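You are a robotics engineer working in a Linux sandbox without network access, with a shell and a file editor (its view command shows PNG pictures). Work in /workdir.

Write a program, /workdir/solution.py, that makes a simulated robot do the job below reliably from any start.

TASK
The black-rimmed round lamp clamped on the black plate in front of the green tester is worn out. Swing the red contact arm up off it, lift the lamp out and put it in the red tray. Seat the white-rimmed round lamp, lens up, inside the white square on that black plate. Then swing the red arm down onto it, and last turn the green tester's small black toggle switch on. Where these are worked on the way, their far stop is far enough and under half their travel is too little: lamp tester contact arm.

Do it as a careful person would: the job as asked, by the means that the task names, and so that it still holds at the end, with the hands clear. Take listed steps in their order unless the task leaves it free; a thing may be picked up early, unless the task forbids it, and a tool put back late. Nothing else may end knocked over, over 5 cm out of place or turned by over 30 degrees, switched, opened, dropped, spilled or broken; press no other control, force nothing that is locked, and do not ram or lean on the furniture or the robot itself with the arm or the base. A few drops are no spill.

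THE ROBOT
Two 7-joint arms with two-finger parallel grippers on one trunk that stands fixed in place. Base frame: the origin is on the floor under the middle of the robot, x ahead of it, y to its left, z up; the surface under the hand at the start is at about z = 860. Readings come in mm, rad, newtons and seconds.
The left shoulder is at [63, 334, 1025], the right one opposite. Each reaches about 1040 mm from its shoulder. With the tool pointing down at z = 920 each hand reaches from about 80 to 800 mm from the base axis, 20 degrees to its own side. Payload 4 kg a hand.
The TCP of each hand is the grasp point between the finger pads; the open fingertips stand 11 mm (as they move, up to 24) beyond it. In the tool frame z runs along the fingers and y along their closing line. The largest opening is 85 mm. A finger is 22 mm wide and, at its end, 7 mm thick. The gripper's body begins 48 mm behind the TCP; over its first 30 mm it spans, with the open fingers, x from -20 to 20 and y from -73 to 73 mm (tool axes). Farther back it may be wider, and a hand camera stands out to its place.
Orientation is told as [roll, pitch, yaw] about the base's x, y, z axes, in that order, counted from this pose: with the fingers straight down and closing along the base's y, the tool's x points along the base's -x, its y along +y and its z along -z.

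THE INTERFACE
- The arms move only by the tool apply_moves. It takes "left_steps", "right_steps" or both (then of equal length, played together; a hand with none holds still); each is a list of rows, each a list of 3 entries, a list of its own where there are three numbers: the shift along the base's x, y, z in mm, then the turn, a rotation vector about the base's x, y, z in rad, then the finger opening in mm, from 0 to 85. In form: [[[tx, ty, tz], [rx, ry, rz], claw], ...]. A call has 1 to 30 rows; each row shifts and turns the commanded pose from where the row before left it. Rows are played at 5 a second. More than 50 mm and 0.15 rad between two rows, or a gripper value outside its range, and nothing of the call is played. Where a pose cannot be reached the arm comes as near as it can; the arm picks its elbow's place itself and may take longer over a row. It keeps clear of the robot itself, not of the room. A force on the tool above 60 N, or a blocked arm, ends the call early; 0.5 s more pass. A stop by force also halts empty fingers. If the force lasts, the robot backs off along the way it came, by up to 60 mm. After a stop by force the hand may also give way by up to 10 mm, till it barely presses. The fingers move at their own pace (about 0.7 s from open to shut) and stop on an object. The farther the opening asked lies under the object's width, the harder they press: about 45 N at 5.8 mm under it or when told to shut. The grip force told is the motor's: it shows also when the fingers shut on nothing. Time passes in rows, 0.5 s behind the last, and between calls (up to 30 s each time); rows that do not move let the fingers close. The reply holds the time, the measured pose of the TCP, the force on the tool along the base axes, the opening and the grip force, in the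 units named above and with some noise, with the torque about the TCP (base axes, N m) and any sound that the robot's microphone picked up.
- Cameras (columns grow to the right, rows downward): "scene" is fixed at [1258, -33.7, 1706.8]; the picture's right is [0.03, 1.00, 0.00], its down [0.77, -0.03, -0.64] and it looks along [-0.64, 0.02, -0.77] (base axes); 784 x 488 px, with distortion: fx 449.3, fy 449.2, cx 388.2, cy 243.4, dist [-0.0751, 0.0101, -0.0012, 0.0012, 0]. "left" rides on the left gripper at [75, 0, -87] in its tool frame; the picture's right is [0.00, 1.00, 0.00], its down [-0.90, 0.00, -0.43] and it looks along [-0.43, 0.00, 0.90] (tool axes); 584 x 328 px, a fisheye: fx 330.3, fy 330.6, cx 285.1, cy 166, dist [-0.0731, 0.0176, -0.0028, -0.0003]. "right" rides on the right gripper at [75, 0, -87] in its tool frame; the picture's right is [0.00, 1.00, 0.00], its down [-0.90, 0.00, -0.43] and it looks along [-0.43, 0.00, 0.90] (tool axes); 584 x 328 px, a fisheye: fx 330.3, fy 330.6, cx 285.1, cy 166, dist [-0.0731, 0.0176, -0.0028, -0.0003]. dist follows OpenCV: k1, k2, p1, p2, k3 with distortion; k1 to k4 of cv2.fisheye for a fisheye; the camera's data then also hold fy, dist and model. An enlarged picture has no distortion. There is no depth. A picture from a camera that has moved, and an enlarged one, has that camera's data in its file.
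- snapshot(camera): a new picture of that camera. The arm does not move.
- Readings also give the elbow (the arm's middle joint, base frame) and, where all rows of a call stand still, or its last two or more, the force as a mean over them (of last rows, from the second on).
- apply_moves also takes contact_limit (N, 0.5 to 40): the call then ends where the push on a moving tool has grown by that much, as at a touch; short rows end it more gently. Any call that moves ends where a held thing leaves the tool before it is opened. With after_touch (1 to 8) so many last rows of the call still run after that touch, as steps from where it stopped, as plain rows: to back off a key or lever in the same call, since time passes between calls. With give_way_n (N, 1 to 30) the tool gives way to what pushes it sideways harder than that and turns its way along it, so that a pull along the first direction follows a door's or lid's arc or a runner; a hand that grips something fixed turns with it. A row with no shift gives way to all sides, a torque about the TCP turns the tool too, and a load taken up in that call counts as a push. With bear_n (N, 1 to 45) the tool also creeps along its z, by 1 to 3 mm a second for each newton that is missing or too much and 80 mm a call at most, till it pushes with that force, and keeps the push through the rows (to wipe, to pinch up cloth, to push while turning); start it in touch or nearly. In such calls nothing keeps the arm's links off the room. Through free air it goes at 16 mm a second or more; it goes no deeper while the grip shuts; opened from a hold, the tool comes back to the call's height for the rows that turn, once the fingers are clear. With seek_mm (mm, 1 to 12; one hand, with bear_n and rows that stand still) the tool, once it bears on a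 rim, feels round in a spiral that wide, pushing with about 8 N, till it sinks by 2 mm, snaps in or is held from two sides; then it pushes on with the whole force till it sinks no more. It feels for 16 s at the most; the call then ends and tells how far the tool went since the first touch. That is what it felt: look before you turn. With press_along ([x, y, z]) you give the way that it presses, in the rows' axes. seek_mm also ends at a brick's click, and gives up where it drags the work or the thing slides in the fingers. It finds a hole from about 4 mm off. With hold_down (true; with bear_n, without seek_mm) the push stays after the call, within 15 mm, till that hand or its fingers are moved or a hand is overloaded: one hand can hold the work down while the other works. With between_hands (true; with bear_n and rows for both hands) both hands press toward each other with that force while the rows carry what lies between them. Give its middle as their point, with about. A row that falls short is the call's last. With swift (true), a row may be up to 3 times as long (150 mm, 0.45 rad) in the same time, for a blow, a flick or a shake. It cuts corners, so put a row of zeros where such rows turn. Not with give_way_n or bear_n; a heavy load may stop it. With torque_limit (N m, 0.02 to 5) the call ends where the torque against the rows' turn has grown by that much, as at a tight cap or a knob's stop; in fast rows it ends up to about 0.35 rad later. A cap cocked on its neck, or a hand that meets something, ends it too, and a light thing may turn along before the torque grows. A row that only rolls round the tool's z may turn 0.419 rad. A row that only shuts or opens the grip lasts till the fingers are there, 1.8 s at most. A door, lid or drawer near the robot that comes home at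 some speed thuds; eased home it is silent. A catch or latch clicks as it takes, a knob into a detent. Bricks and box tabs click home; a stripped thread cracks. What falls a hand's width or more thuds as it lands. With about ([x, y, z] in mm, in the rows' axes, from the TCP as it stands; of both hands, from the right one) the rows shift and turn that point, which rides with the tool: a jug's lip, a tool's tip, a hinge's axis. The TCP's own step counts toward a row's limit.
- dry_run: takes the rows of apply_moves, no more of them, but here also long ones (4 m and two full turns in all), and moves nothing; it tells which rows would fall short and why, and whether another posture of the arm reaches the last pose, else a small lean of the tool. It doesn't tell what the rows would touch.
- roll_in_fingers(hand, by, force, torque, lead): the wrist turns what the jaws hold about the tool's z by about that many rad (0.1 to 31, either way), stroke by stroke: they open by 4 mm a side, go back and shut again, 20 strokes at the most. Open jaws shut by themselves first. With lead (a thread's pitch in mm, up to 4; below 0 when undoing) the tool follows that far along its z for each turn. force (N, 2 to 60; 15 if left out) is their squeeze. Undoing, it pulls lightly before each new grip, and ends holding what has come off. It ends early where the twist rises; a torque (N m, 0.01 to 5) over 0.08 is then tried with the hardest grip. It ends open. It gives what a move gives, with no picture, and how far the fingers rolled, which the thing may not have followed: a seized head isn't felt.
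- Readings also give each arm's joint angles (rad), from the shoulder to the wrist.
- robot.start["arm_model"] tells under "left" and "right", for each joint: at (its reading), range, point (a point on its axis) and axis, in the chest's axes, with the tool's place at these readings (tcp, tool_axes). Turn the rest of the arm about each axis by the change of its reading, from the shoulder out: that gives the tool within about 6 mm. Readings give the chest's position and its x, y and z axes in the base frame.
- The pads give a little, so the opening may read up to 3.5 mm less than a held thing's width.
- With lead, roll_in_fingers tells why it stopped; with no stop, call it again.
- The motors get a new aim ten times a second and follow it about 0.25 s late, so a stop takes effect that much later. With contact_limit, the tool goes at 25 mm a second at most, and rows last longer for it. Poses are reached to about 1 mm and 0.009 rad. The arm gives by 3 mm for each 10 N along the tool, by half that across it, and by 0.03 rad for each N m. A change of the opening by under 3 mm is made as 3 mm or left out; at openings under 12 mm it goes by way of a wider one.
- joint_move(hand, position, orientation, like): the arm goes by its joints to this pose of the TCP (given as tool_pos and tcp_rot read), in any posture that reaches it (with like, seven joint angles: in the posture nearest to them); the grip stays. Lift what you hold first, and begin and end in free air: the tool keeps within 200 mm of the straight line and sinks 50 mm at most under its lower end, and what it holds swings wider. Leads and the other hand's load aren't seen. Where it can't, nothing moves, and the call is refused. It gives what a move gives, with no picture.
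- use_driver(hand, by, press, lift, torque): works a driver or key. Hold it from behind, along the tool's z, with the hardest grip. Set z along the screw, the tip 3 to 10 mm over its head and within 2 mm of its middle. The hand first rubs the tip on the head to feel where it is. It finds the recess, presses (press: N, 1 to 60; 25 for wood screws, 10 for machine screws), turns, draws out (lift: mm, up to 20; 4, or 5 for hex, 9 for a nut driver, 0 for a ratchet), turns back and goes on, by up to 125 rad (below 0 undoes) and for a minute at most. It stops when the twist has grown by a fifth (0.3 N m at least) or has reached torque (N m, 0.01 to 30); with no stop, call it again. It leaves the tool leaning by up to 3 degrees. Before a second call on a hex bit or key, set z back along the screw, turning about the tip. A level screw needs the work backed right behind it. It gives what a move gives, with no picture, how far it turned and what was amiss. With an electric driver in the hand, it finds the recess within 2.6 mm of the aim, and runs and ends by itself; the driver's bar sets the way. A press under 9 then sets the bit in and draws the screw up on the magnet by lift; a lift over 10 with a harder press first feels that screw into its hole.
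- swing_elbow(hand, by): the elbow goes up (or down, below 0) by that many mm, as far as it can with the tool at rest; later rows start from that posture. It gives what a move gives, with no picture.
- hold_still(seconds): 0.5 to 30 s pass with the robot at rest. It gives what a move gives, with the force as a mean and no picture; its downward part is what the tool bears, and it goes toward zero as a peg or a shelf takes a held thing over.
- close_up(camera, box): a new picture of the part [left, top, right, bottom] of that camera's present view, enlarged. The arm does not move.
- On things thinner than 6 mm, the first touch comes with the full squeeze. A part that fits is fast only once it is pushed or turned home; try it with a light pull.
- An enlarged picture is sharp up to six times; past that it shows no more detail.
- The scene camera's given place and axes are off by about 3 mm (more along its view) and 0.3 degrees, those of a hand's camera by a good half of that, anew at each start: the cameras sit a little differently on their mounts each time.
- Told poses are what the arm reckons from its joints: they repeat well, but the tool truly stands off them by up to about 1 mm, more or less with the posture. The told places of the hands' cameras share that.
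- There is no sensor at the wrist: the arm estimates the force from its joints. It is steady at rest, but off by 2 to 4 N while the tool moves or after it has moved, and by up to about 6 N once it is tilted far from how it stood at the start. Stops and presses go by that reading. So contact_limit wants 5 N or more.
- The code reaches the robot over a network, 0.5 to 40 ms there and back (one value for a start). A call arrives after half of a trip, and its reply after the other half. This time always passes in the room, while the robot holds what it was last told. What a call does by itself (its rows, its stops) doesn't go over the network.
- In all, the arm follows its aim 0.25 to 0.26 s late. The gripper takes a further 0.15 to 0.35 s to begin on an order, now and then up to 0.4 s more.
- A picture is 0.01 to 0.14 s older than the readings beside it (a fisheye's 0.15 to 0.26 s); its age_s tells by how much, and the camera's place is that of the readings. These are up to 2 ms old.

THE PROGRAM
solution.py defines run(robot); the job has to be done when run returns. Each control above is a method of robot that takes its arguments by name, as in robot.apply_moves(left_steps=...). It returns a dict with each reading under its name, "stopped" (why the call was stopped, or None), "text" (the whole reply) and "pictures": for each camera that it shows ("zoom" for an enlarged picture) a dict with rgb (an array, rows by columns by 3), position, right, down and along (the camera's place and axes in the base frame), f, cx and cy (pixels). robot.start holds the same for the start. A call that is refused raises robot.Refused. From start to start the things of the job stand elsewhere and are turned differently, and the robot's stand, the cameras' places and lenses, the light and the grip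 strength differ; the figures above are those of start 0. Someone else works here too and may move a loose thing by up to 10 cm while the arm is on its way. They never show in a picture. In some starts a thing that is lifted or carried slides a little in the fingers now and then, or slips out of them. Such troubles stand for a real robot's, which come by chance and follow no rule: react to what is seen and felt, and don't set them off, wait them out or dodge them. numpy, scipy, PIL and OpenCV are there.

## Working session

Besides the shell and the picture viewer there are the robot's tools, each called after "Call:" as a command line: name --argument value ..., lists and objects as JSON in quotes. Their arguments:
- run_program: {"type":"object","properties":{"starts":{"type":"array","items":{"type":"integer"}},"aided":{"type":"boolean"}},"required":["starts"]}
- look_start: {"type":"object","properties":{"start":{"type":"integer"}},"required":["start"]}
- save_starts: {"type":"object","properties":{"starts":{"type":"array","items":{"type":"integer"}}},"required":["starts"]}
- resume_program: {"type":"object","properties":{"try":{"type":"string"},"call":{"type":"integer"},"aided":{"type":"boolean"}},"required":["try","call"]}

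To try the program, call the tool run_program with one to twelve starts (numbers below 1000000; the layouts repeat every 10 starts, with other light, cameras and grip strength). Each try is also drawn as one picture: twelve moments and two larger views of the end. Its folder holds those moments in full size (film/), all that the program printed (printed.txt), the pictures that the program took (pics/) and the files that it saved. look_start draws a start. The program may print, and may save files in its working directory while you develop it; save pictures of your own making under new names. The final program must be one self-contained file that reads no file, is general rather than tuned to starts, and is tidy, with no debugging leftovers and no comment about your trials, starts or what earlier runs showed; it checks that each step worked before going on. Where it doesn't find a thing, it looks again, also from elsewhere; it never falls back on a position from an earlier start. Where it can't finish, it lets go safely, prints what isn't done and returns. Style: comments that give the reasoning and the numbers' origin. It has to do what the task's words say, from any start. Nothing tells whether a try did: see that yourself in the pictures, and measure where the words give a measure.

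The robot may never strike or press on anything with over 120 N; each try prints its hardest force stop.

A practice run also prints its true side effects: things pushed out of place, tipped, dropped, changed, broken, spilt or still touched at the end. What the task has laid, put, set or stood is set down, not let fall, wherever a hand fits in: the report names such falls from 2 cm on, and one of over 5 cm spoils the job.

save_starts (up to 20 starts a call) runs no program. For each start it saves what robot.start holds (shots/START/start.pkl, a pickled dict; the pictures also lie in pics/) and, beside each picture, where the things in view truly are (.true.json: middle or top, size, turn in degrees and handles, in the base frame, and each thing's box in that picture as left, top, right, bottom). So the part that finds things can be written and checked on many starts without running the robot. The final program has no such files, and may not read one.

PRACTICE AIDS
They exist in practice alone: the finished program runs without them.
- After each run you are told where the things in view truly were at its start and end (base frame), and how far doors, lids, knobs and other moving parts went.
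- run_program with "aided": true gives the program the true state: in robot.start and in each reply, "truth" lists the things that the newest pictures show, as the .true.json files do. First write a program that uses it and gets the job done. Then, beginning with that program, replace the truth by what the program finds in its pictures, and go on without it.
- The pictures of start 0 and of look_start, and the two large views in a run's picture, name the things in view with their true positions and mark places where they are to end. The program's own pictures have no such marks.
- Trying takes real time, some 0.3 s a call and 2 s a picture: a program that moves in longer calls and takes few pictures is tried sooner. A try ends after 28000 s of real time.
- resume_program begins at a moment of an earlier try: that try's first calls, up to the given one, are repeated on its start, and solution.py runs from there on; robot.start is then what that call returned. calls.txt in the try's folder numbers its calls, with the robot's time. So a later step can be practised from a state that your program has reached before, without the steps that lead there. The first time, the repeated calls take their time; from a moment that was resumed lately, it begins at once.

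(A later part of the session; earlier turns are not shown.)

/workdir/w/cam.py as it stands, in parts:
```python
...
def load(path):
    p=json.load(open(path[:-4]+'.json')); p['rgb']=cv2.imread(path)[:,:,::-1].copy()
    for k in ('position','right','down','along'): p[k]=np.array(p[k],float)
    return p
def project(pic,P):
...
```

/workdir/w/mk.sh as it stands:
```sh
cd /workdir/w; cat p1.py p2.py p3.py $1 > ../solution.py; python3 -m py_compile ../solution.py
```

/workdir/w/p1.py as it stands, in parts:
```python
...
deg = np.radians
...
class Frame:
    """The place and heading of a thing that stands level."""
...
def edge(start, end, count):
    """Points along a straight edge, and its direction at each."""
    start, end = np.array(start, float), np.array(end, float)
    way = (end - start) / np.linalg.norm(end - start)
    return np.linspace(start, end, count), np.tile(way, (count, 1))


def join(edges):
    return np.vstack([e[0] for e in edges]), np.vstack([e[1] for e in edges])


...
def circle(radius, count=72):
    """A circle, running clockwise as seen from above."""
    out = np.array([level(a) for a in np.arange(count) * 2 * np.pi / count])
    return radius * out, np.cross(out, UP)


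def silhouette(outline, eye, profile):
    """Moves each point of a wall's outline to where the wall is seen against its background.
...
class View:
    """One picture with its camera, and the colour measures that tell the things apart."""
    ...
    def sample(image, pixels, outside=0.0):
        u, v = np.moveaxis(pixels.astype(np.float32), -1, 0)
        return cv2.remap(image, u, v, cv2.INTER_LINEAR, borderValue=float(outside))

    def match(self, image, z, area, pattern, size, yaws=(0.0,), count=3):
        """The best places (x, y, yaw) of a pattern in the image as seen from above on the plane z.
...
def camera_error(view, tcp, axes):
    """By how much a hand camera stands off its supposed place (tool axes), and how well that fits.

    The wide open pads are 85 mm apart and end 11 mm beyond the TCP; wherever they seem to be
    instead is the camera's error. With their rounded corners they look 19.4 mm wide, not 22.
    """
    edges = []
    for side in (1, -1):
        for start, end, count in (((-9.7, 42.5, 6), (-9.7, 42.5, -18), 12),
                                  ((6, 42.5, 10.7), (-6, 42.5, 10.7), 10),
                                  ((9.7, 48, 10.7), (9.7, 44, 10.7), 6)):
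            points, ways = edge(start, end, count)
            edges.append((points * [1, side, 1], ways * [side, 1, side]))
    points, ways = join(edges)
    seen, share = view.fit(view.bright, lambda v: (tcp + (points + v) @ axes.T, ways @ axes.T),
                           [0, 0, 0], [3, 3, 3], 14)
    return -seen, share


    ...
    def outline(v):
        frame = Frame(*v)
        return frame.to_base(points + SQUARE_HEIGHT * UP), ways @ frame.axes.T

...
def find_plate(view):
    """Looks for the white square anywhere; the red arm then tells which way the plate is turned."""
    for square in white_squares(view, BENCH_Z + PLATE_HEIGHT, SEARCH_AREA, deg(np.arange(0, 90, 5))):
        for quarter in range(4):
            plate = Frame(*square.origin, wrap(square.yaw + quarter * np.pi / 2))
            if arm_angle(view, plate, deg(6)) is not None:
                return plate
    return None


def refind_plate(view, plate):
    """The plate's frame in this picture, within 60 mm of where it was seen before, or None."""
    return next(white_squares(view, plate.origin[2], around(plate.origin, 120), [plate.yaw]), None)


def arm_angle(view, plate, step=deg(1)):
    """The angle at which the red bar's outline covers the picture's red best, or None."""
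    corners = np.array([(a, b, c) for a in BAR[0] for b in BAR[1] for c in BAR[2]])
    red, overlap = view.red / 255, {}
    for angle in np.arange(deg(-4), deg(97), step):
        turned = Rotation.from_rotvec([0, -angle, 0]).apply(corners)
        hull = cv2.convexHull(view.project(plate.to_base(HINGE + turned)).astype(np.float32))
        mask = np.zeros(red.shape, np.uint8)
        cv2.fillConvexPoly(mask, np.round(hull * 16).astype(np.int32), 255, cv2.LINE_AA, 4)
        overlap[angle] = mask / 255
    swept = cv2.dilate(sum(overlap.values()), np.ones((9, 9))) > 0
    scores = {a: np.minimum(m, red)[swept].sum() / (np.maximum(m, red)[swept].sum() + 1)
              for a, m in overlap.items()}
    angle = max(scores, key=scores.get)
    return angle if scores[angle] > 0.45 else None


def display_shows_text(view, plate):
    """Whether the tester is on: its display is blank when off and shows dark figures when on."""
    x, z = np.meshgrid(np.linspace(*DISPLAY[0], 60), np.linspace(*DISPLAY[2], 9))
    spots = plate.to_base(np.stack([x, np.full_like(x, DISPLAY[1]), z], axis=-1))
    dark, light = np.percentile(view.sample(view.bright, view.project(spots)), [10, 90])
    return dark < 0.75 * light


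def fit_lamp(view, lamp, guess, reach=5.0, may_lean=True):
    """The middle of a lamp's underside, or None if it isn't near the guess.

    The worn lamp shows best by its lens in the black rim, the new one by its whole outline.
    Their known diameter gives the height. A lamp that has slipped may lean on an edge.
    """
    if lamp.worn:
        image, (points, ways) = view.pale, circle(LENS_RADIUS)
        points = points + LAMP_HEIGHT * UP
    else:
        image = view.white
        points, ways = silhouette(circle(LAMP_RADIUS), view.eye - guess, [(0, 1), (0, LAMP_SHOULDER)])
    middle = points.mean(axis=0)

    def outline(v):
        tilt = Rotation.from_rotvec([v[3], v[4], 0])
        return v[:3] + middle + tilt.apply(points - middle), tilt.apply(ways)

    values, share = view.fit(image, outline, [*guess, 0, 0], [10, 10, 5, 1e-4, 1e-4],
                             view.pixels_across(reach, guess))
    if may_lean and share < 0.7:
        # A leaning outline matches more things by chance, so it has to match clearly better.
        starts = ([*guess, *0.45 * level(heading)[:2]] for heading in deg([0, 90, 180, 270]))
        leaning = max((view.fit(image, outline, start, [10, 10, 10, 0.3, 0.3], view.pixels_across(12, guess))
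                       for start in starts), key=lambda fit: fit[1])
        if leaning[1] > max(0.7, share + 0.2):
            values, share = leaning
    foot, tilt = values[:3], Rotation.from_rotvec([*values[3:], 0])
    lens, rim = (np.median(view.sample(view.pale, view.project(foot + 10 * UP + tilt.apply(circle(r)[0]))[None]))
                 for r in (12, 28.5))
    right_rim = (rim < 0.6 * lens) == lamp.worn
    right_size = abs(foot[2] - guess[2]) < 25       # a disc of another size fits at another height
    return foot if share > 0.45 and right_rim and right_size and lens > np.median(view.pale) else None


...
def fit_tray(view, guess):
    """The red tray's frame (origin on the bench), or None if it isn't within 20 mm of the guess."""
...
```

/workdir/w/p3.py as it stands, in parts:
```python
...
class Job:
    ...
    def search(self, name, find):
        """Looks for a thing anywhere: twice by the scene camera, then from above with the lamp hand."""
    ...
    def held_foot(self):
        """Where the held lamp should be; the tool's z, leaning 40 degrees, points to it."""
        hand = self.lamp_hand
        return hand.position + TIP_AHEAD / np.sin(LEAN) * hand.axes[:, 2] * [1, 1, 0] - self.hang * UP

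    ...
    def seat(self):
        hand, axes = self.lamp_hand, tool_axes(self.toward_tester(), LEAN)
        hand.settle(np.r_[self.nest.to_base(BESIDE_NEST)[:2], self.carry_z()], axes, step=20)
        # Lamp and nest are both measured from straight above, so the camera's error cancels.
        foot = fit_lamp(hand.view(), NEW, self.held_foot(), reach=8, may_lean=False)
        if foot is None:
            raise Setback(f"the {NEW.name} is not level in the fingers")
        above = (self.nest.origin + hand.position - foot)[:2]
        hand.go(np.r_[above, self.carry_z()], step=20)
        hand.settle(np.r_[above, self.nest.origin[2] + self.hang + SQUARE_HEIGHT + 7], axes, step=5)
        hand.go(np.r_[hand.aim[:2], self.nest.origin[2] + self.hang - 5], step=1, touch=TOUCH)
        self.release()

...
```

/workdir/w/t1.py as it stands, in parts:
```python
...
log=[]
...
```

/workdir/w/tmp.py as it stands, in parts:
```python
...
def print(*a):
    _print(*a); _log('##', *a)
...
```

View /workdir/w/a.png

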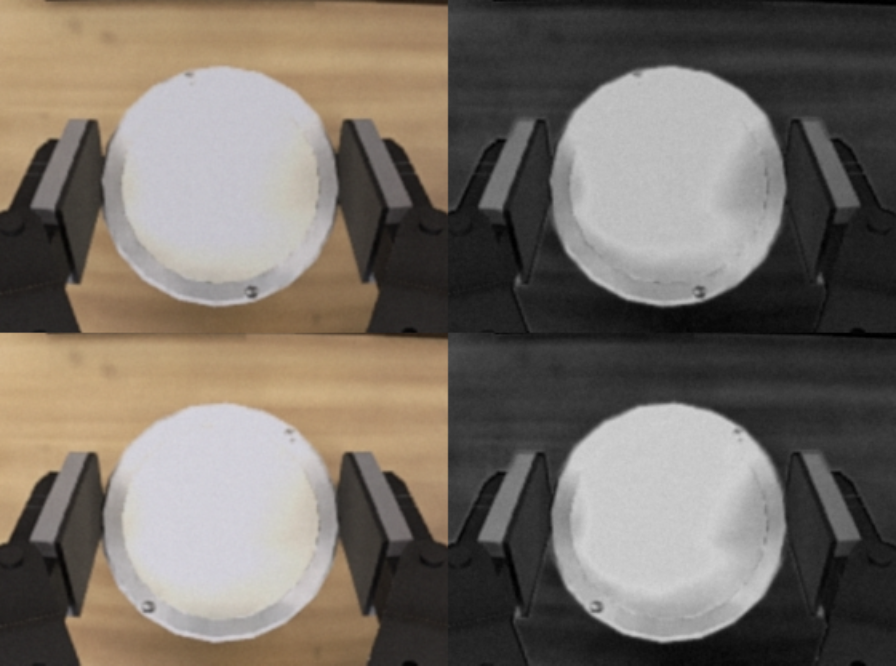

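```bash
cd /workdir/w; cat > t17.py <<'P'
from t1 import *
from cam import load
import glob,re,cv2
def resid(v,foot):
    pts,ways=S.silhouette(S.circle(S.LAMP_RADIUS),v.eye-foot,[(0,1),(0,S.LAMP_SHOULDER)]); pts=pts+foot
    px=v.project(pts); al=v.project(pts+.5*ways)-px; al/=np.linalg.norm(al,axis=1,keepdims=True); dk=np.c_[al[:,1],-al[:,0]]
    st=np.arange(-6,6.1,.25); pr=v.sample(cv2.GaussianBlur(v.white,(0,0),.8),px[:,None]+st[None,:,None]*dk[:,None]); fall=pr[:,:-8]-pr[:,8:]
    return st[4:-4][fall.argmax(1)]
out=[]
for d in sorted(glob.glob('../runs/01[6-9]_start*')):
    L=open(f'{d}/log.txt').read().split('\n'); pics=sorted(f for f in glob.glob(f'{d}/pics/*left.png') if '000_' not in f); k=0
    for i,l in enumerate(L):
        m=re.match(r'(\d+) (\S+) l \[(.*?)\] \[(.*?)\] F',l)
        if m: pos=np.array(m[3].split(),float)
        if "'camera': 'left'" in l:
            f=pics[k]; k+=1
            if '>seat>view' not in l: continue
            v=S.View(load(f)); got=[]
            o=S.View.fit
            def spy(self,*a,**kw):
                r=o(self,*a,**kw); got.append(r); return r
            S.View.fit=spy; S.fit_lamp(v,S.NEW,pos+[0,-3.6,-25],8,False); S.View.fit=o
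            out.append((got[0][1],f[8:],resid(v,got[0][0][:3]).reshape(12,6).mean(1)))
out.sort(key=lambda o:o[0])
print([round(float(o[0]),2) for o in out])
for o in out[:5]+out[-2:]: print(round(o[0],2),o[1],o[2])
print(np.mean([o[2] for o in out],0))
P
python3 t17.py
```

```text
[0.43, 0.48, 0.48, 0.48, 0.5, 0.52, 0.52, 0.53, 0.53, 0.53, 0.55, 0.55, 0.55, 0.55, 0.55, 0.55, 0.55, 0.57, 0.57, 0.57, 0.57, 0.57, 0.57, 0.57, 0.57, 0.57, 0.57, 0.58, 0.58, 0.6, 0.62, 0.63, 0.65, 0.68, 0.68]
0.43 019_start56/pics/118_left.png [-1.5  0.2  0.2  0.2 -0.2 -2.2 -2.3  0.   0.2  0.3 -0.2 -2. ]
0.48 017_start37/pics/098_left.png [-1.   0.   0.1  0.   0.2 -1.7 -1.9 -0.1  0.2  0.2  0.1 -2. ]
0.48 018_start46/pics/112_left.png [-1.8  0.1  0.1  0.4  0.  -1.9 -1.8 -0.   0.  -0.5  0.  -2. ]
0.48 016_start21/pics/095_left.png [-1.8 -0.   0.1  0.4  0.1 -1.2 -1.7 -0.1  0.3  0.1  0.  -2. ]
0.5 016_start26/pics/099_left.png [-1.7  0.   0.2  0.4  0.1 -1.2 -1.8  0.1  0.1  0.1  0.2 -1.9]
0.68 016_start27/pics/124_left.png [-1.   0.1  0.3  0.1 -0.  -0.7 -1.1  0.   0.2  0.3 -0.2 -1.9]
0.68 018_start41/pics/110_left.png [-0.9 -0.1  0.   0.   0.  -0.6 -1.4  0.1 -0.   0.2 -0.5 -2.3]
[-1.4  0.   0.2  0.2  0.  -1.2 -1.8  0.   0.1  0.1 -0.  -1.9]
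```

```bash
cd /workdir; python3 - <<'P'
def rep(p,*pairs):
    s=open(p).read()
    for a,b in pairs:
        assert s.count(a)==1,(p,a); s=s.replace(a,b)
    open(p,'w').write(s)
rep('w/p1.py',
("def fit_lamp(view, lamp, guess, reach=5.0, may_lean=True):","def fit_lamp(view, lamp, guess, held=False):"),
("""    Their known diameter gives the height. A lamp that has slipped may lean on an edge.
    \"\"\"
""","""    Their known diameter gives the height. A lamp that has slipped may lean on an edge. A held one
    has to be level; it may have slid a little, and the fingers spoil a third of its outline.
    \"\"\"
    reach, least_share = (8, 0.3) if held else (5, 0.45)
"""),
("if may_lean and share < 0.7:","if not held and share < 0.7:"),
("    return foot if share > 0.45 and right_rim","    return foot if share > least_share and right_rim"),
)
rep('w/p3.py',("self.held_foot(), reach=8, may_lean=False)","self.held_foot(), held=True)"))
P
sh w/mk.sh dbg.py; cd w; cat > t18.py <<'P'
# margins of every accepted fit, by caller, over the recent runs
from t1 import *
from cam import load
import glob,re
R={}
for d in sorted(glob.glob('../runs/01[6-9]_start*')):
    L=open(f'{d}/log.txt').read().split('\n'); pics={c:sorted(f for f in glob.glob(f'{d}/pics/*{c}.png') if '000_' not in f) for c in ('left','right','scene')}
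    for i,l in enumerate(L):
        m=re.match(r"\d+ (\S+) snapshot \{'camera': '(\w+)'",l)
        if not m: continue
        f=pics[m[2]].pop(0); j=i+1; v=None
        while L[j].startswith('    '):
            q=re.match(r'\s+(fit_lamp|refind_plate|fit_tray) \[(.*)\]',L[j]); j+=1
            if not q or m[2]=='scene': continue
            g=np.array(q[2].split(),float); v=v or S.View(load(f)); log.clear()
            key='>'.join(w for w in m[1].split('>') if w not in('carry_out','view','look_at','see_plate','out','t','ut','_out','y_out'))+' '+q[1]
            if q[1]=='fit_lamp': S.fit_lamp(v,S.WORN if 'worn' in m[1] else S.NEW,g,True)
            elif q[1]=='fit_tray': S.fit_tray(v,S.Frame(*g[:3],S.deg(g[3])))
            else: S.refind_plate(v,S.Frame(*g[:3],S.deg(g[3])))
            R.setdefault(key,[]).append(log[-1] if log else 0)
for k,v in R.items(): print(k,len(v),sorted(v)[:5],np.median(v))
P
python3 t18.py
```

```text
raise_arm>see_arm refind_plate 76 [0.88, 0.9, 0.9, 0.9, 0.9] 1.0
discard_worn>locate fit_lamp 67 [1.0, 1.0, 1.0, 1.0, 1.0] 1.0
discard_worn>pick fit_lamp 34 [1.0, 1.0, 1.0, 1.0, 1.0] 1.0
discard_worn>pick refind_plate 32 [0.73, 0.75, 0.79, 0.79, 0.81] 1.0
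discard_worn>put_in_tray fit_tray 30 [0.5, 0.5, 0.5, 0.5, 0.58] 0.63
discard_worn>locate fit_tray 33 [0.3, 1.0, 1.0, 1.0, 1.0] 1.0
seat_new>locate fit_lamp 82 [0.78, 0.83, 0.86, 0.89, 0.89] 1.0
seat_new>pick fit_lamp 37 [0.66, 0.94, 0.94, 0.94, 0.94] 1.0
seat_new>seat fit_lamp 34 [0.48, 0.48, 0.5, 0.5, 0.52] 0.55
seat_new>locate refind_plate 34 [0.63, 1.0, 1.0, 1.0, 1.0] 1.0
lower_arm>see_arm refind_plate 62 [0.85, 0.9, 0.92, 0.92, 0.92] 0.9299999999999999
switch_on refind_plate 62 [0.67, 0.67, 0.67, 0.67, 0.67] 0.75
seat_new>pick refind_plate 3 [0.63, 0.85, 1.0] 0.85
```

```bash
cd /workdir/w; cat > t19.py <<'P'
import re,glob,sys,numpy as np
sys.path.insert(0,'.')
from cam import load
src=open('p1.py').read().replace("return angle if scores[angle] > 0.45 else None","return angle, scores[angle]").replace("return dark < 0.75 * light","return dark/light")
G={}; exec(src,G)
A={};D={}
for d in sorted(glob.glob('../runs/01[6-9]_start*')):
    L=open(f'{d}/log.txt').read().split('\n'); pics={c:sorted(f for f in glob.glob(f'{d}/pics/*{c}.png') if '000_' not in f) for c in ('left','right','scene')}
    for i,l in enumerate(L):
        m=re.match(r"\d+ (\S+) snapshot \{'camera': '(\w+)'",l)
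        if not m: continue
        f=pics[m[2]].pop(0)
        if 'see_plate' not in m[1]: continue
        v=G['View'](load(f)); g=np.array(re.search(r'\[(.*)\]',L[i+2])[1].split(),float); P=G['refind_plate'](v,G['Frame'](*g[:3],np.radians(g[3])))
        if 'switch' in m[1]: D.setdefault(L[i+3].split()[-1],[]).append(round(float(G['display_shows_text'](v,P)),2))
        else:
            a,s=G['arm_angle'](v,P); A.setdefault(a>.7,[]).append(round(float(s),2))
for k,v in {**D,**A}.items(): print(k,len(v),sorted(v)[:4],sorted(v)[-4:])
P
python3 t19.py
```

```text
False 31 [0.9, 0.91, 0.91, 0.91] [0.99, 0.99, 0.99, 0.99]
True 31 [0.36, 0.36, 0.38, 0.4] [0.57, 0.58, 0.58, 0.6]
False 62 [0.92, 0.93, 0.93, 0.93] [0.96, 0.96, 0.96, 0.96]
True 76 [0.64, 0.64, 0.65, 0.65] [0.78, 0.79, 0.79, 0.79]
```

```bash
cd /workdir; sh w/mk.sh; awk 'length>118 {print FNR": "length}' solution.py; grep -nE "open\(|_log|dbg|truth|pickle|import " solution.py; grep -n -iE "start[s ]|trial|run[s ]" solution.py | grep -E '#|"""' ; sed -n '/^def fit_lamp/,/^def find_lamp/p;/def raise_arm/,/def lower_arm/p;/def seat_new/,/# The whole/p;/^class Hand/,/def outward/p' solution.py; md5sum solution.py
```

```text
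8:from collections import namedtuple
10:import cv2
11:import numpy as np
12:from scipy.linalg import eigvalsh
13:from scipy.optimize import least_squares
14:from scipy.spatial.transform import Rotation
429:    """One arm, with its latest readings and the pose that its next rows will start from."""
481:            # The next rows start where the tool got to. A load alone tilts it by up to 0.04 rad.
def fit_lamp(view, lamp, guess, held=False):
    """The middle of a lamp's underside, or None if it isn't near the guess.

    The worn lamp shows best by its lens in the black rim, the new one by its whole outline.
    Their known diameter gives the height. A lamp that has slipped may lean on an edge. A held one
    has to be level; it may have slid a little, and the fingers spoil a third of its outline.
    """
    reach, least_share = (8, 0.3) if held else (5, 0.45)
    if lamp.worn:
        image, (points, ways) = view.pale, circle(LENS_RADIUS)
        points = points + LAMP_HEIGHT * UP
    else:
        image = view.white
        points, ways = silhouette(circle(LAMP_RADIUS), view.eye - guess, [(0, 1), (0, LAMP_SHOULDER)])
    middle = points.mean(axis=0)

    def outline(v):
        tilt = Rotation.from_rotvec([v[3], v[4], 0])
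        return v[:3] + middle + tilt.apply(points - middle), tilt.apply(ways)

    values, share = view.fit(image, outline, [*guess, 0, 0], [10, 10, 5, 1e-4, 1e-4],
                             view.pixels_across(reach, guess))
    if not held and share < 0.7:
        # A leaning outline matches more things by chance, so it has to match clearly better.
        starts = ([*guess, *0.45 * level(heading)[:2]] for heading in deg([0, 90, 180, 270]))
        leaning = max((view.fit(image, outline, start, [10, 10, 10, 0.3, 0.3], view.pixels_across(12, guess))
                       for start in starts), key=lambda fit: fit[1])
        if leaning[1] > max(0.7, share + 0.2):
            values, share = leaning
    foot, tilt = values[:3], Rotation.from_rotvec([*values[3:], 0])
    lens, rim = (np.median(view.sample(view.pale, view.project(foot + 10 * UP + tilt.apply(circle(r)[0]))[None]))
                 for r in (12, 28.5))
    right_rim = (rim < 0.6 * lens) == lamp.worn
    right_size = abs(foot[2] - guess[2]) < 25       # a disc of another size fits at another height
    return foot if share > least_share and right_rim and right_size and lens > np.median(view.pale) else None


def find_lamp(view, lamp, z, area=SEARCH_AREA, ruled_out=()):
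class Hand:
    """One arm, with its latest readings and the pose that its next rows will start from."""

    def __init__(self, robot, name):
        self.robot, self.name, self.reply = robot, name, robot.start
        self.side = 1 if name == "right" else -1
        self.shoulder = SHOULDER * [1, -self.side, 1]
        self.aim, self.aim_axes = self.position, self.axes
        self.opening = WIDE_OPEN
        self.holds_lamp = False
        # The camera's place is kept in tool axes: so what it sees is known relative to the fingers.
        picture = robot.start["pictures"][name]
        self.camera_place = self.axes.T @ (picture["position"] - self.position)
        self.camera_view = self.axes.T @ picture["along"]
        self.camera_fit = 0.55      # a poorer fit of the fingers isn't trusted to correct that place

    @property
    def position(self):
        return np.array(self.reply[self.name + "_tool_pos"], float)

    @property
    def axes(self):
        turn = Rotation.from_euler("xyz", self.reply[self.name + "_tcp_rot"])
        return turn.as_matrix() @ np.diag([-1.0, 1.0, -1.0])

    @property
    def width(self):
        return self.reply[self.name + "_grip_width"]

    @property
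    def eye(self):
        return self.position + self.axes @ self.camera_place

    def outward(self, place):
    def raise_arm(self, attempt):
        hand, axes, angle = self.arm_hand, tool_axes(self.plate.yaw), self.see_arm(attempt)
        if angle == ARM_UP:
            hand.park()
            return True
        overrun, limit = effort(attempt)
        if angle < NEARLY_UP:
            # The tool stays upright and the bar pivots between the pads' ends, 19 mm below the TCP.
            # Their friction holds it back by some 15 degrees; half of that is aimed past the stop.
            path = [on_bar(a, 55, -3) + [5, 0, 19] for a in np.linspace(angle, ARM_UP + deg(7), 24)]
            self.reach_in(hand, path[0], axes, 40.0)
            # It is 16 mm wide. A light pinch lets it pivot, a harder one is for a stiff hinge.
            hand.rest(max(12.5 - 1.5 * attempt, 10.0))
            if hand.width < 14:
                raise Setback("the fingers missed the red arm")
            hand.follow(self.plate.to_base(path[1:]), touch=limit)
            hand.rest(40.0)
            if self.see_arm(attempt) < NEARLY_UP:       # it slid between the pads
                return False
        # Shut fingers push the bar's end the rest of the way, 4 mm above its contact pin.
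        clear, home = (HINGE + [x + SHUT_TIP[0], 0, 68 + SHUT_TIP[2]] for x in (42, 5 - overrun))
        hand.opening = 0.0
        hand.settle(self.plate.to_base(clear), axes)
        hand.go(self.plate.to_base(home), step=3, touch=limit)
        hand.go(self.plate.to_base(clear), step=10)
        return False

    def lower_arm(self, attempt):
    def seat_new(self, attempt):
        foot, view = self.locate(NEW)
        plate = refind_plate(view, self.plate) if self.over_plate(foot) else None
        if plate is not None:
            # The line of sight to the lamp is surer than its distance, so that line is followed down to
            # the plate. The lamp has 3 mm of play in the square; any farther out it lies on the fence.
            eye, seen = plate.from_base([view.eye, foot])
            if all(abs(eye + (seen - eye) * eye[2] / (eye[2] - seen[2])) < 2.7):
                return True
        self.pick(NEW, foot, view)
        self.seat()
        return False

    # The whole
8c6390c49c18bdbd3ca0ba4cf7aba5cf  solution.py
```

```bash
cd /workdir/w; cat > t20.py <<'P'
import re,glob,sys,numpy as np
sys.path.insert(0,'.')
from cam import load
import p1 as S
np.set_printoptions(precision=1,suppress=True)
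rows=[]; bestR=[]
for d in sorted(glob.glob('../runs/01[2-9]_start*')):
  for c in ('left','right'):
    L=open(f'{d}/log.txt').read().split('\n'); pics=sorted(f for f in glob.glob(f'{d}/pics/*{c}.png') if '000_' not in f); o=[]
    for i,l in enumerate(L):
        if f"'camera': '{c}'" in l:
            f=pics.pop(0)
            if 'camera_error' not in L[i+1]: continue
            if c=='left' and len(o)>4: continue
            if c=='right' and len(o)>1: continue
            p=load(f); y=p['right']; x=-0.431*p['along']-0.9024*p['down']; A=np.column_stack([x,y,np.cross(x,y)])
            o.append(S.camera_error(S.View(p),p['position']-A@[75,0,-87],A))
    b=max(o,key=lambda r:r[1])
    if c=='right': bestR.append((round(float(b[1]),2),d[8:],b[0]))
    if b[1]>.75: rows+=[(float(s),float(abs(e-b[0]).max()),float(abs(e).max())) for e,s in o]
r=np.array(rows); bad=r[r[:,1]>1.5]
print(len(r),'wrong fits (share,err,|shift|):',bad[np.argsort(-bad[:,0])][:8].round(2).tolist()); print('largest good shift',np.sort(r[r[:,0]>.75,2])[-8:])
for b in sorted(bestR,key=lambda b:b[0])[:8]: print(b)
P
python3 t20.py
```

```text
377 wrong fits (share,err,|shift|): [[0.8, 5.35, 6.93], [0.67, 4.53, 3.37], [0.66, 3.59, 3.63], [0.66, 3.49, 3.63], [0.65, 1.73, 1.51], [0.64, 3.8, 4.91], [0.6, 2.76, 3.4], [0.6, 3.08, 4.47]]
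largest good shift [4.5 4.5 4.5 4.5 4.9 5.  5.1 6.9]
(0.56, '014_start2', array([ 0.8, -0.6,  0.9]))
(0.62, '013_start14', array([ 2.6,  0.5, -1.2]))
(0.62, '013_start19', array([-0. , -0.8, -0.5]))
(0.66, '015_start2', array([ 1.1, -0.5,  0.4]))
(0.66, '017_start33', array([ 1.4,  0.4, -2.9]))
(0.67, '016_start26', array([ 0.3,  1.4, -0.9]))
(0.67, '017_start39', array([-1.6,  1.1,  0.9]))
(0.68, '017_start40', array([ 1.5, -0.9,  0.9]))
```

```bash
cd /workdir/w; python3 - <<'P'
s=open('t20.py').read()
s=s.replace("    b=max(o,key=lambda r:r[1])\n","""    b=max(o,key=lambda r:r[1])
    for k,(e,q) in enumerate(o):
        if q>.55 and abs(e-b[0]).max()>1.5: print(d[8:],c,k,e,round(q,2),'best',b[0],round(b[1],2),[round(float(x[1]),2) for x in o])
    if c=='left' and max(x[1] for x in o[:2])<.75: print('  weak',d[8:],[(x[0]-b[0],round(float(x[1]),2)) for x in o[:3]])
""").split("r=np.array(rows)")[0]
exec(s)
P
```

```text
  weak 012_start11 [(array([ 0.1, -0.1,  0.1]), 0.59), (array([-0.1,  0. ,  0.3]), 0.75), (array([ 0.1, -0. ,  0.2]), 0.52)]
  weak 012_start13 [(array([ 0. , -0.1,  0.1]), 0.75), (array([-0.,  0., -0.]), 0.75), (array([ 0.1, -0. , -0. ]), 0.6)]
  weak 013_start11 [(array([ 0.1, -0.1, -0.1]), 0.59), (array([-0.1, -0. ,  0. ]), 0.73), (array([ 0.1, -0. , -0.1]), 0.46)]
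013_start15 right 1 [ 3.4  2.3 -2.8] 0.67 best [-0.1  0.2  1.7] 0.81 [0.81, 0.67]
  weak 014_start5 [(array([-0.5, -0. ,  0.7]), 0.62), (array([-0.4, -0. ,  0.7]), 0.75), (array([-0.4, -0. ,  0.6]), 0.47)]
014_start5 right 1 [ 4.9  2.  -1.8] 0.64 best [1.9 0.3 2. ] 1.0 [1.0, 0.64]
014_start6 right 1 [ 1.2  3.  -3.6] 0.66 best [-1.5  1.5 -0. ] 0.81 [0.81, 0.66]
  weak 015_start5 [(array([-0. , -0. , -0.1]), 0.62), (array([ 0.1, -0. , -0.1]), 0.75), (array([ 0.1, -0. , -0.2]), 0.53)]
015_start5 right 1 [ 4.7  1.9 -1.5] 0.6 best [1.9 0.3 1.9] 1.0 [1.0, 0.6]
015_start6 right 1 [ 1.1  3.  -3.6] 0.66 best [-1.4  1.5 -0.1] 0.81 [0.81, 0.66]
  weak 016_start21 [(array([-0. , -0.1,  0.4]), 0.7), (array([-0.1,  0. ,  0.3]), 0.74), (array([ 0., -0.,  0.]), 0.54)]
  weak 016_start22 [(array([ 0.4, -0.3, -1.3]), 0.57), (array([ 0.1, -0. , -0. ]), 0.75), (array([ 0.1, -0. , -0.1]), 0.58)]
016_start23 right 1 [0.4 2.5 0.3] 0.55 best [-2.2  1.   3.6] 0.87 [0.87, 0.55]
  weak 016_start24 [(array([ 0.1, -0. , -0. ]), 0.75), (array([ 0. ,  0. , -0.1]), 0.75), (array([ 0.2,  0. , -0.3]), 0.58)]
  weak 016_start28 [(array([ 0.1, -0. ,  0.1]), 0.73), (array([ 0. , -0. , -0.1]), 0.74), (array([ 0.3, -0. , -0.4]), 0.58)]
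017_start32 right 1 [ 1.   1.5 -0.3] 0.65 best [-0.4  0.7  1.4] 0.94 [0.94, 0.65]
017_start33 right 1 [ 4.   1.8 -6.2] 0.6 best [ 1.4  0.4 -2.9] 0.66 [0.66, 0.6]
017_start36 right 1 [ 3.1  2.1 -3.4] 0.6 best [ 0.9  0.9 -0.6] 0.8 [0.8, 0.6]
018_start41 right 1 [ 6.6  1.2 -6.9] 0.8 best [ 2.6 -1.  -1.6] 0.87 [0.87, 0.8]
  weak 018_start42 [(array([ 0. , -0. , -0.1]), 0.72), (array([0., 0., 0.]), 0.75), (array([ 0.1,  0. , -0.1]), 0.5)]
018_start44 right 1 [ 5.7  3.  -8.1] 0.59 best [ 2.2  1.  -3.3] 0.81 [0.81, 0.59]
  weak 019_start45 [(array([-0.2, -0.1,  0.2]), 0.61), (array([-0.3, -0. ,  0.5]), 0.75), (array([-0.1, -0. ,  0.3]), 0.6)]
019_start45 right 1 [ 3.3  2.2 -4.5] 0.6 best [ 0.7  0.7 -1.4] 0.81 [0.81, 0.6]
```

```bash
cd /workdir/w; cat > t21.py <<'P'
import re,glob,sys,numpy as np,cv2
sys.path.insert(0,'.')
from cam import load
import p1 as S
ims=[];PY=[];PZ=[]
for d in sorted(glob.glob('../runs/01[6-9]_start*'))[::2]:
    for f in sorted(glob.glob(f'{d}/pics/*left.png'))[5:9]:
        p=load(f); y=p['right']; x=-0.431*p['along']-0.9024*p['down']; A=np.column_stack([x,y,np.cross(x,y)]); tcp=p['position']-A@[75,0,-87]
        e,q=S.camera_error(S.View(p),tcp,A)
        if q<.95: continue
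        v=S.View(p,p['position']+A@e)
        Y,Z=np.meshgrid(np.arange(38,58,.1),np.arange(14,-36,-.1))
        for s in (1,-1):
            t=v.sample(v.bright,v.project(tcp+np.stack([0*Y+9.7,s*Y,Z],-1)@A.T)); ims.append(t)
            g=np.gradient(cv2.GaussianBlur(t,(0,0),3),axis=1)[220:360].mean(0); h=np.gradient(cv2.GaussianBlur(t,(0,0),3),axis=0)[:,70:100].mean(1)
            PY.append((Y[0,50+g[50:90].argmax()],Y[0,90+g[90:150].argmin()],Z[300+h[300:].argmin(),0],t[300,85]-t[300,35]))
        break
print(np.percentile(PY,[0,25,50,75,100],axis=0).round(1),len(PY))
cv2.imwrite('a.png',np.hstack(ims[::5][:6]).clip(0,255).astype(np.uint8))
P
python3 t21.py
```

```text
[[ 45.2  50.6 -28.2 105.5]
 [ 45.5  50.8 -24.6 120.8]
 [ 45.6  50.9 -24.3 130.1]
 [ 45.6  51.  -24.1 142.3]
 [ 45.7  51.1 -23.9 161.4]] 32
```

View /workdir/w/a.png

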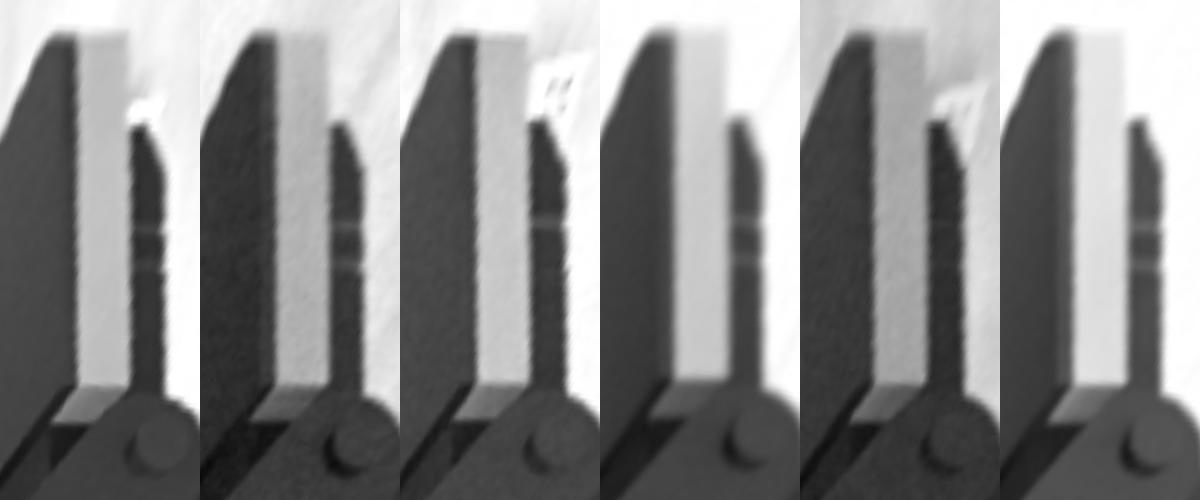

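```bash
cd /workdir/w; cp p1.py p1_old.py; python3 - <<'P'
p='p1.py'; s=open(p).read()
a=s[s.index("    The wide open pads are 85 mm apart"):s.index("            points, ways = edge(start, end, count)\n")]
b='''    The wide open pads are 85 mm apart and end 11 mm beyond the TCP; wherever they seem to be
    instead is the camera's error. With their rounded corners they look 19.4 mm wide, not 22.
    The light strip on each finger's near side shows the same whatever lies behind the finger.
    """
    edges = []
    for side in (1, -1):
        for start, end, count in (((-9.7, 42.5, 6), (-9.7, 42.5, -18), 12),     # the pad's far edge
                                  ((6, 42.5, 10.7), (-6, 42.5, 10.7), 10),      # its end
                                  ((9.7, 48, 10.7), (9.7, 44, 10.7), 6),
                                  ((9.7, 45.6, -21), (9.7, 45.6, 6), 12),       # the strip
                                  ((9.7, 50.9, 0), (9.7, 50.9, -21), 12)):
'''
open(p,'w').write(s.replace(a,b))
P
cat > t22.py <<'P'
import re,glob,sys,numpy as np
sys.path.insert(0,'.')
from cam import load
import p1 as S
np.set_printoptions(precision=1,suppress=True)
rows=[];first=[]
for d in sorted(glob.glob('../runs/01[2-9]_start*')):
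  for c in ('left','right'):
    L=open(f'{d}/log.txt').read().split('\n'); pics=sorted(f for f in glob.glob(f'{d}/pics/*{c}.png') if '000_' not in f); o=[]
    for i,l in enumerate(L):
        if f"'camera': '{c}'" in l:
            f=pics.pop(0)
            if 'camera_error' not in L[i+1] or len(o)>(4 if c=='left' else 1): continue
            p=load(f); y=p['right']; x=-0.431*p['along']-0.9024*p['down']; A=np.column_stack([x,y,np.cross(x,y)])
            o.append(S.camera_error(S.View(p),p['position']-A@[75,0,-87],A))
    b=max(o,key=lambda r:r[1]); first.append((round(float(o[0][1]),2),round(float(abs(o[0][0]-b[0]).max()),1)))
    rows+=[(float(s),float(abs(e-b[0]).max()),c=='left') for e,s in o]
r=np.array(rows); bad=r[r[:,1]>1.2]
print(len(r),len(bad),'wrong fits (share,err,left):',bad[np.argsort(-bad[:,0])][:8].round(2).tolist()); print('first',sorted(first)[:10]); print('err pct',np.percentile(r[:,1],[50,90,99,100]))
P
python3 t22.py
```

```text
406 3 wrong fits (share,err,left): [[0.56, 6.08, 0.0], [0.52, 6.52, 0.0], [0.46, 10.46, 0.0]]
first [(0.73, 0.0), (0.73, 0.1), (0.73, 0.6), (0.76, 0.0), (0.76, 0.5), (0.76, 0.5), (0.77, 0.0), (0.77, 0.0), (0.77, 0.1), (0.77, 0.7)]
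err pct [ 0.   0.3  0.7 10.5]
```

```bash
cd /workdir; sed -i 's/self.camera_fit = 0.55 /self.camera_fit = 0.65 /' w/p2.py; sh w/mk.sh; grep -n "camera_fit = 0" solution.py; md5sum solution.py; cp solution.py w/final_candidate.py
```

```text
445:        self.camera_fit = 0.65      # a poorer fit of the fingers isn't trusted to correct that place
6c0f317e59a827ac5ff0c7b6d468bf6d  solution.py
```

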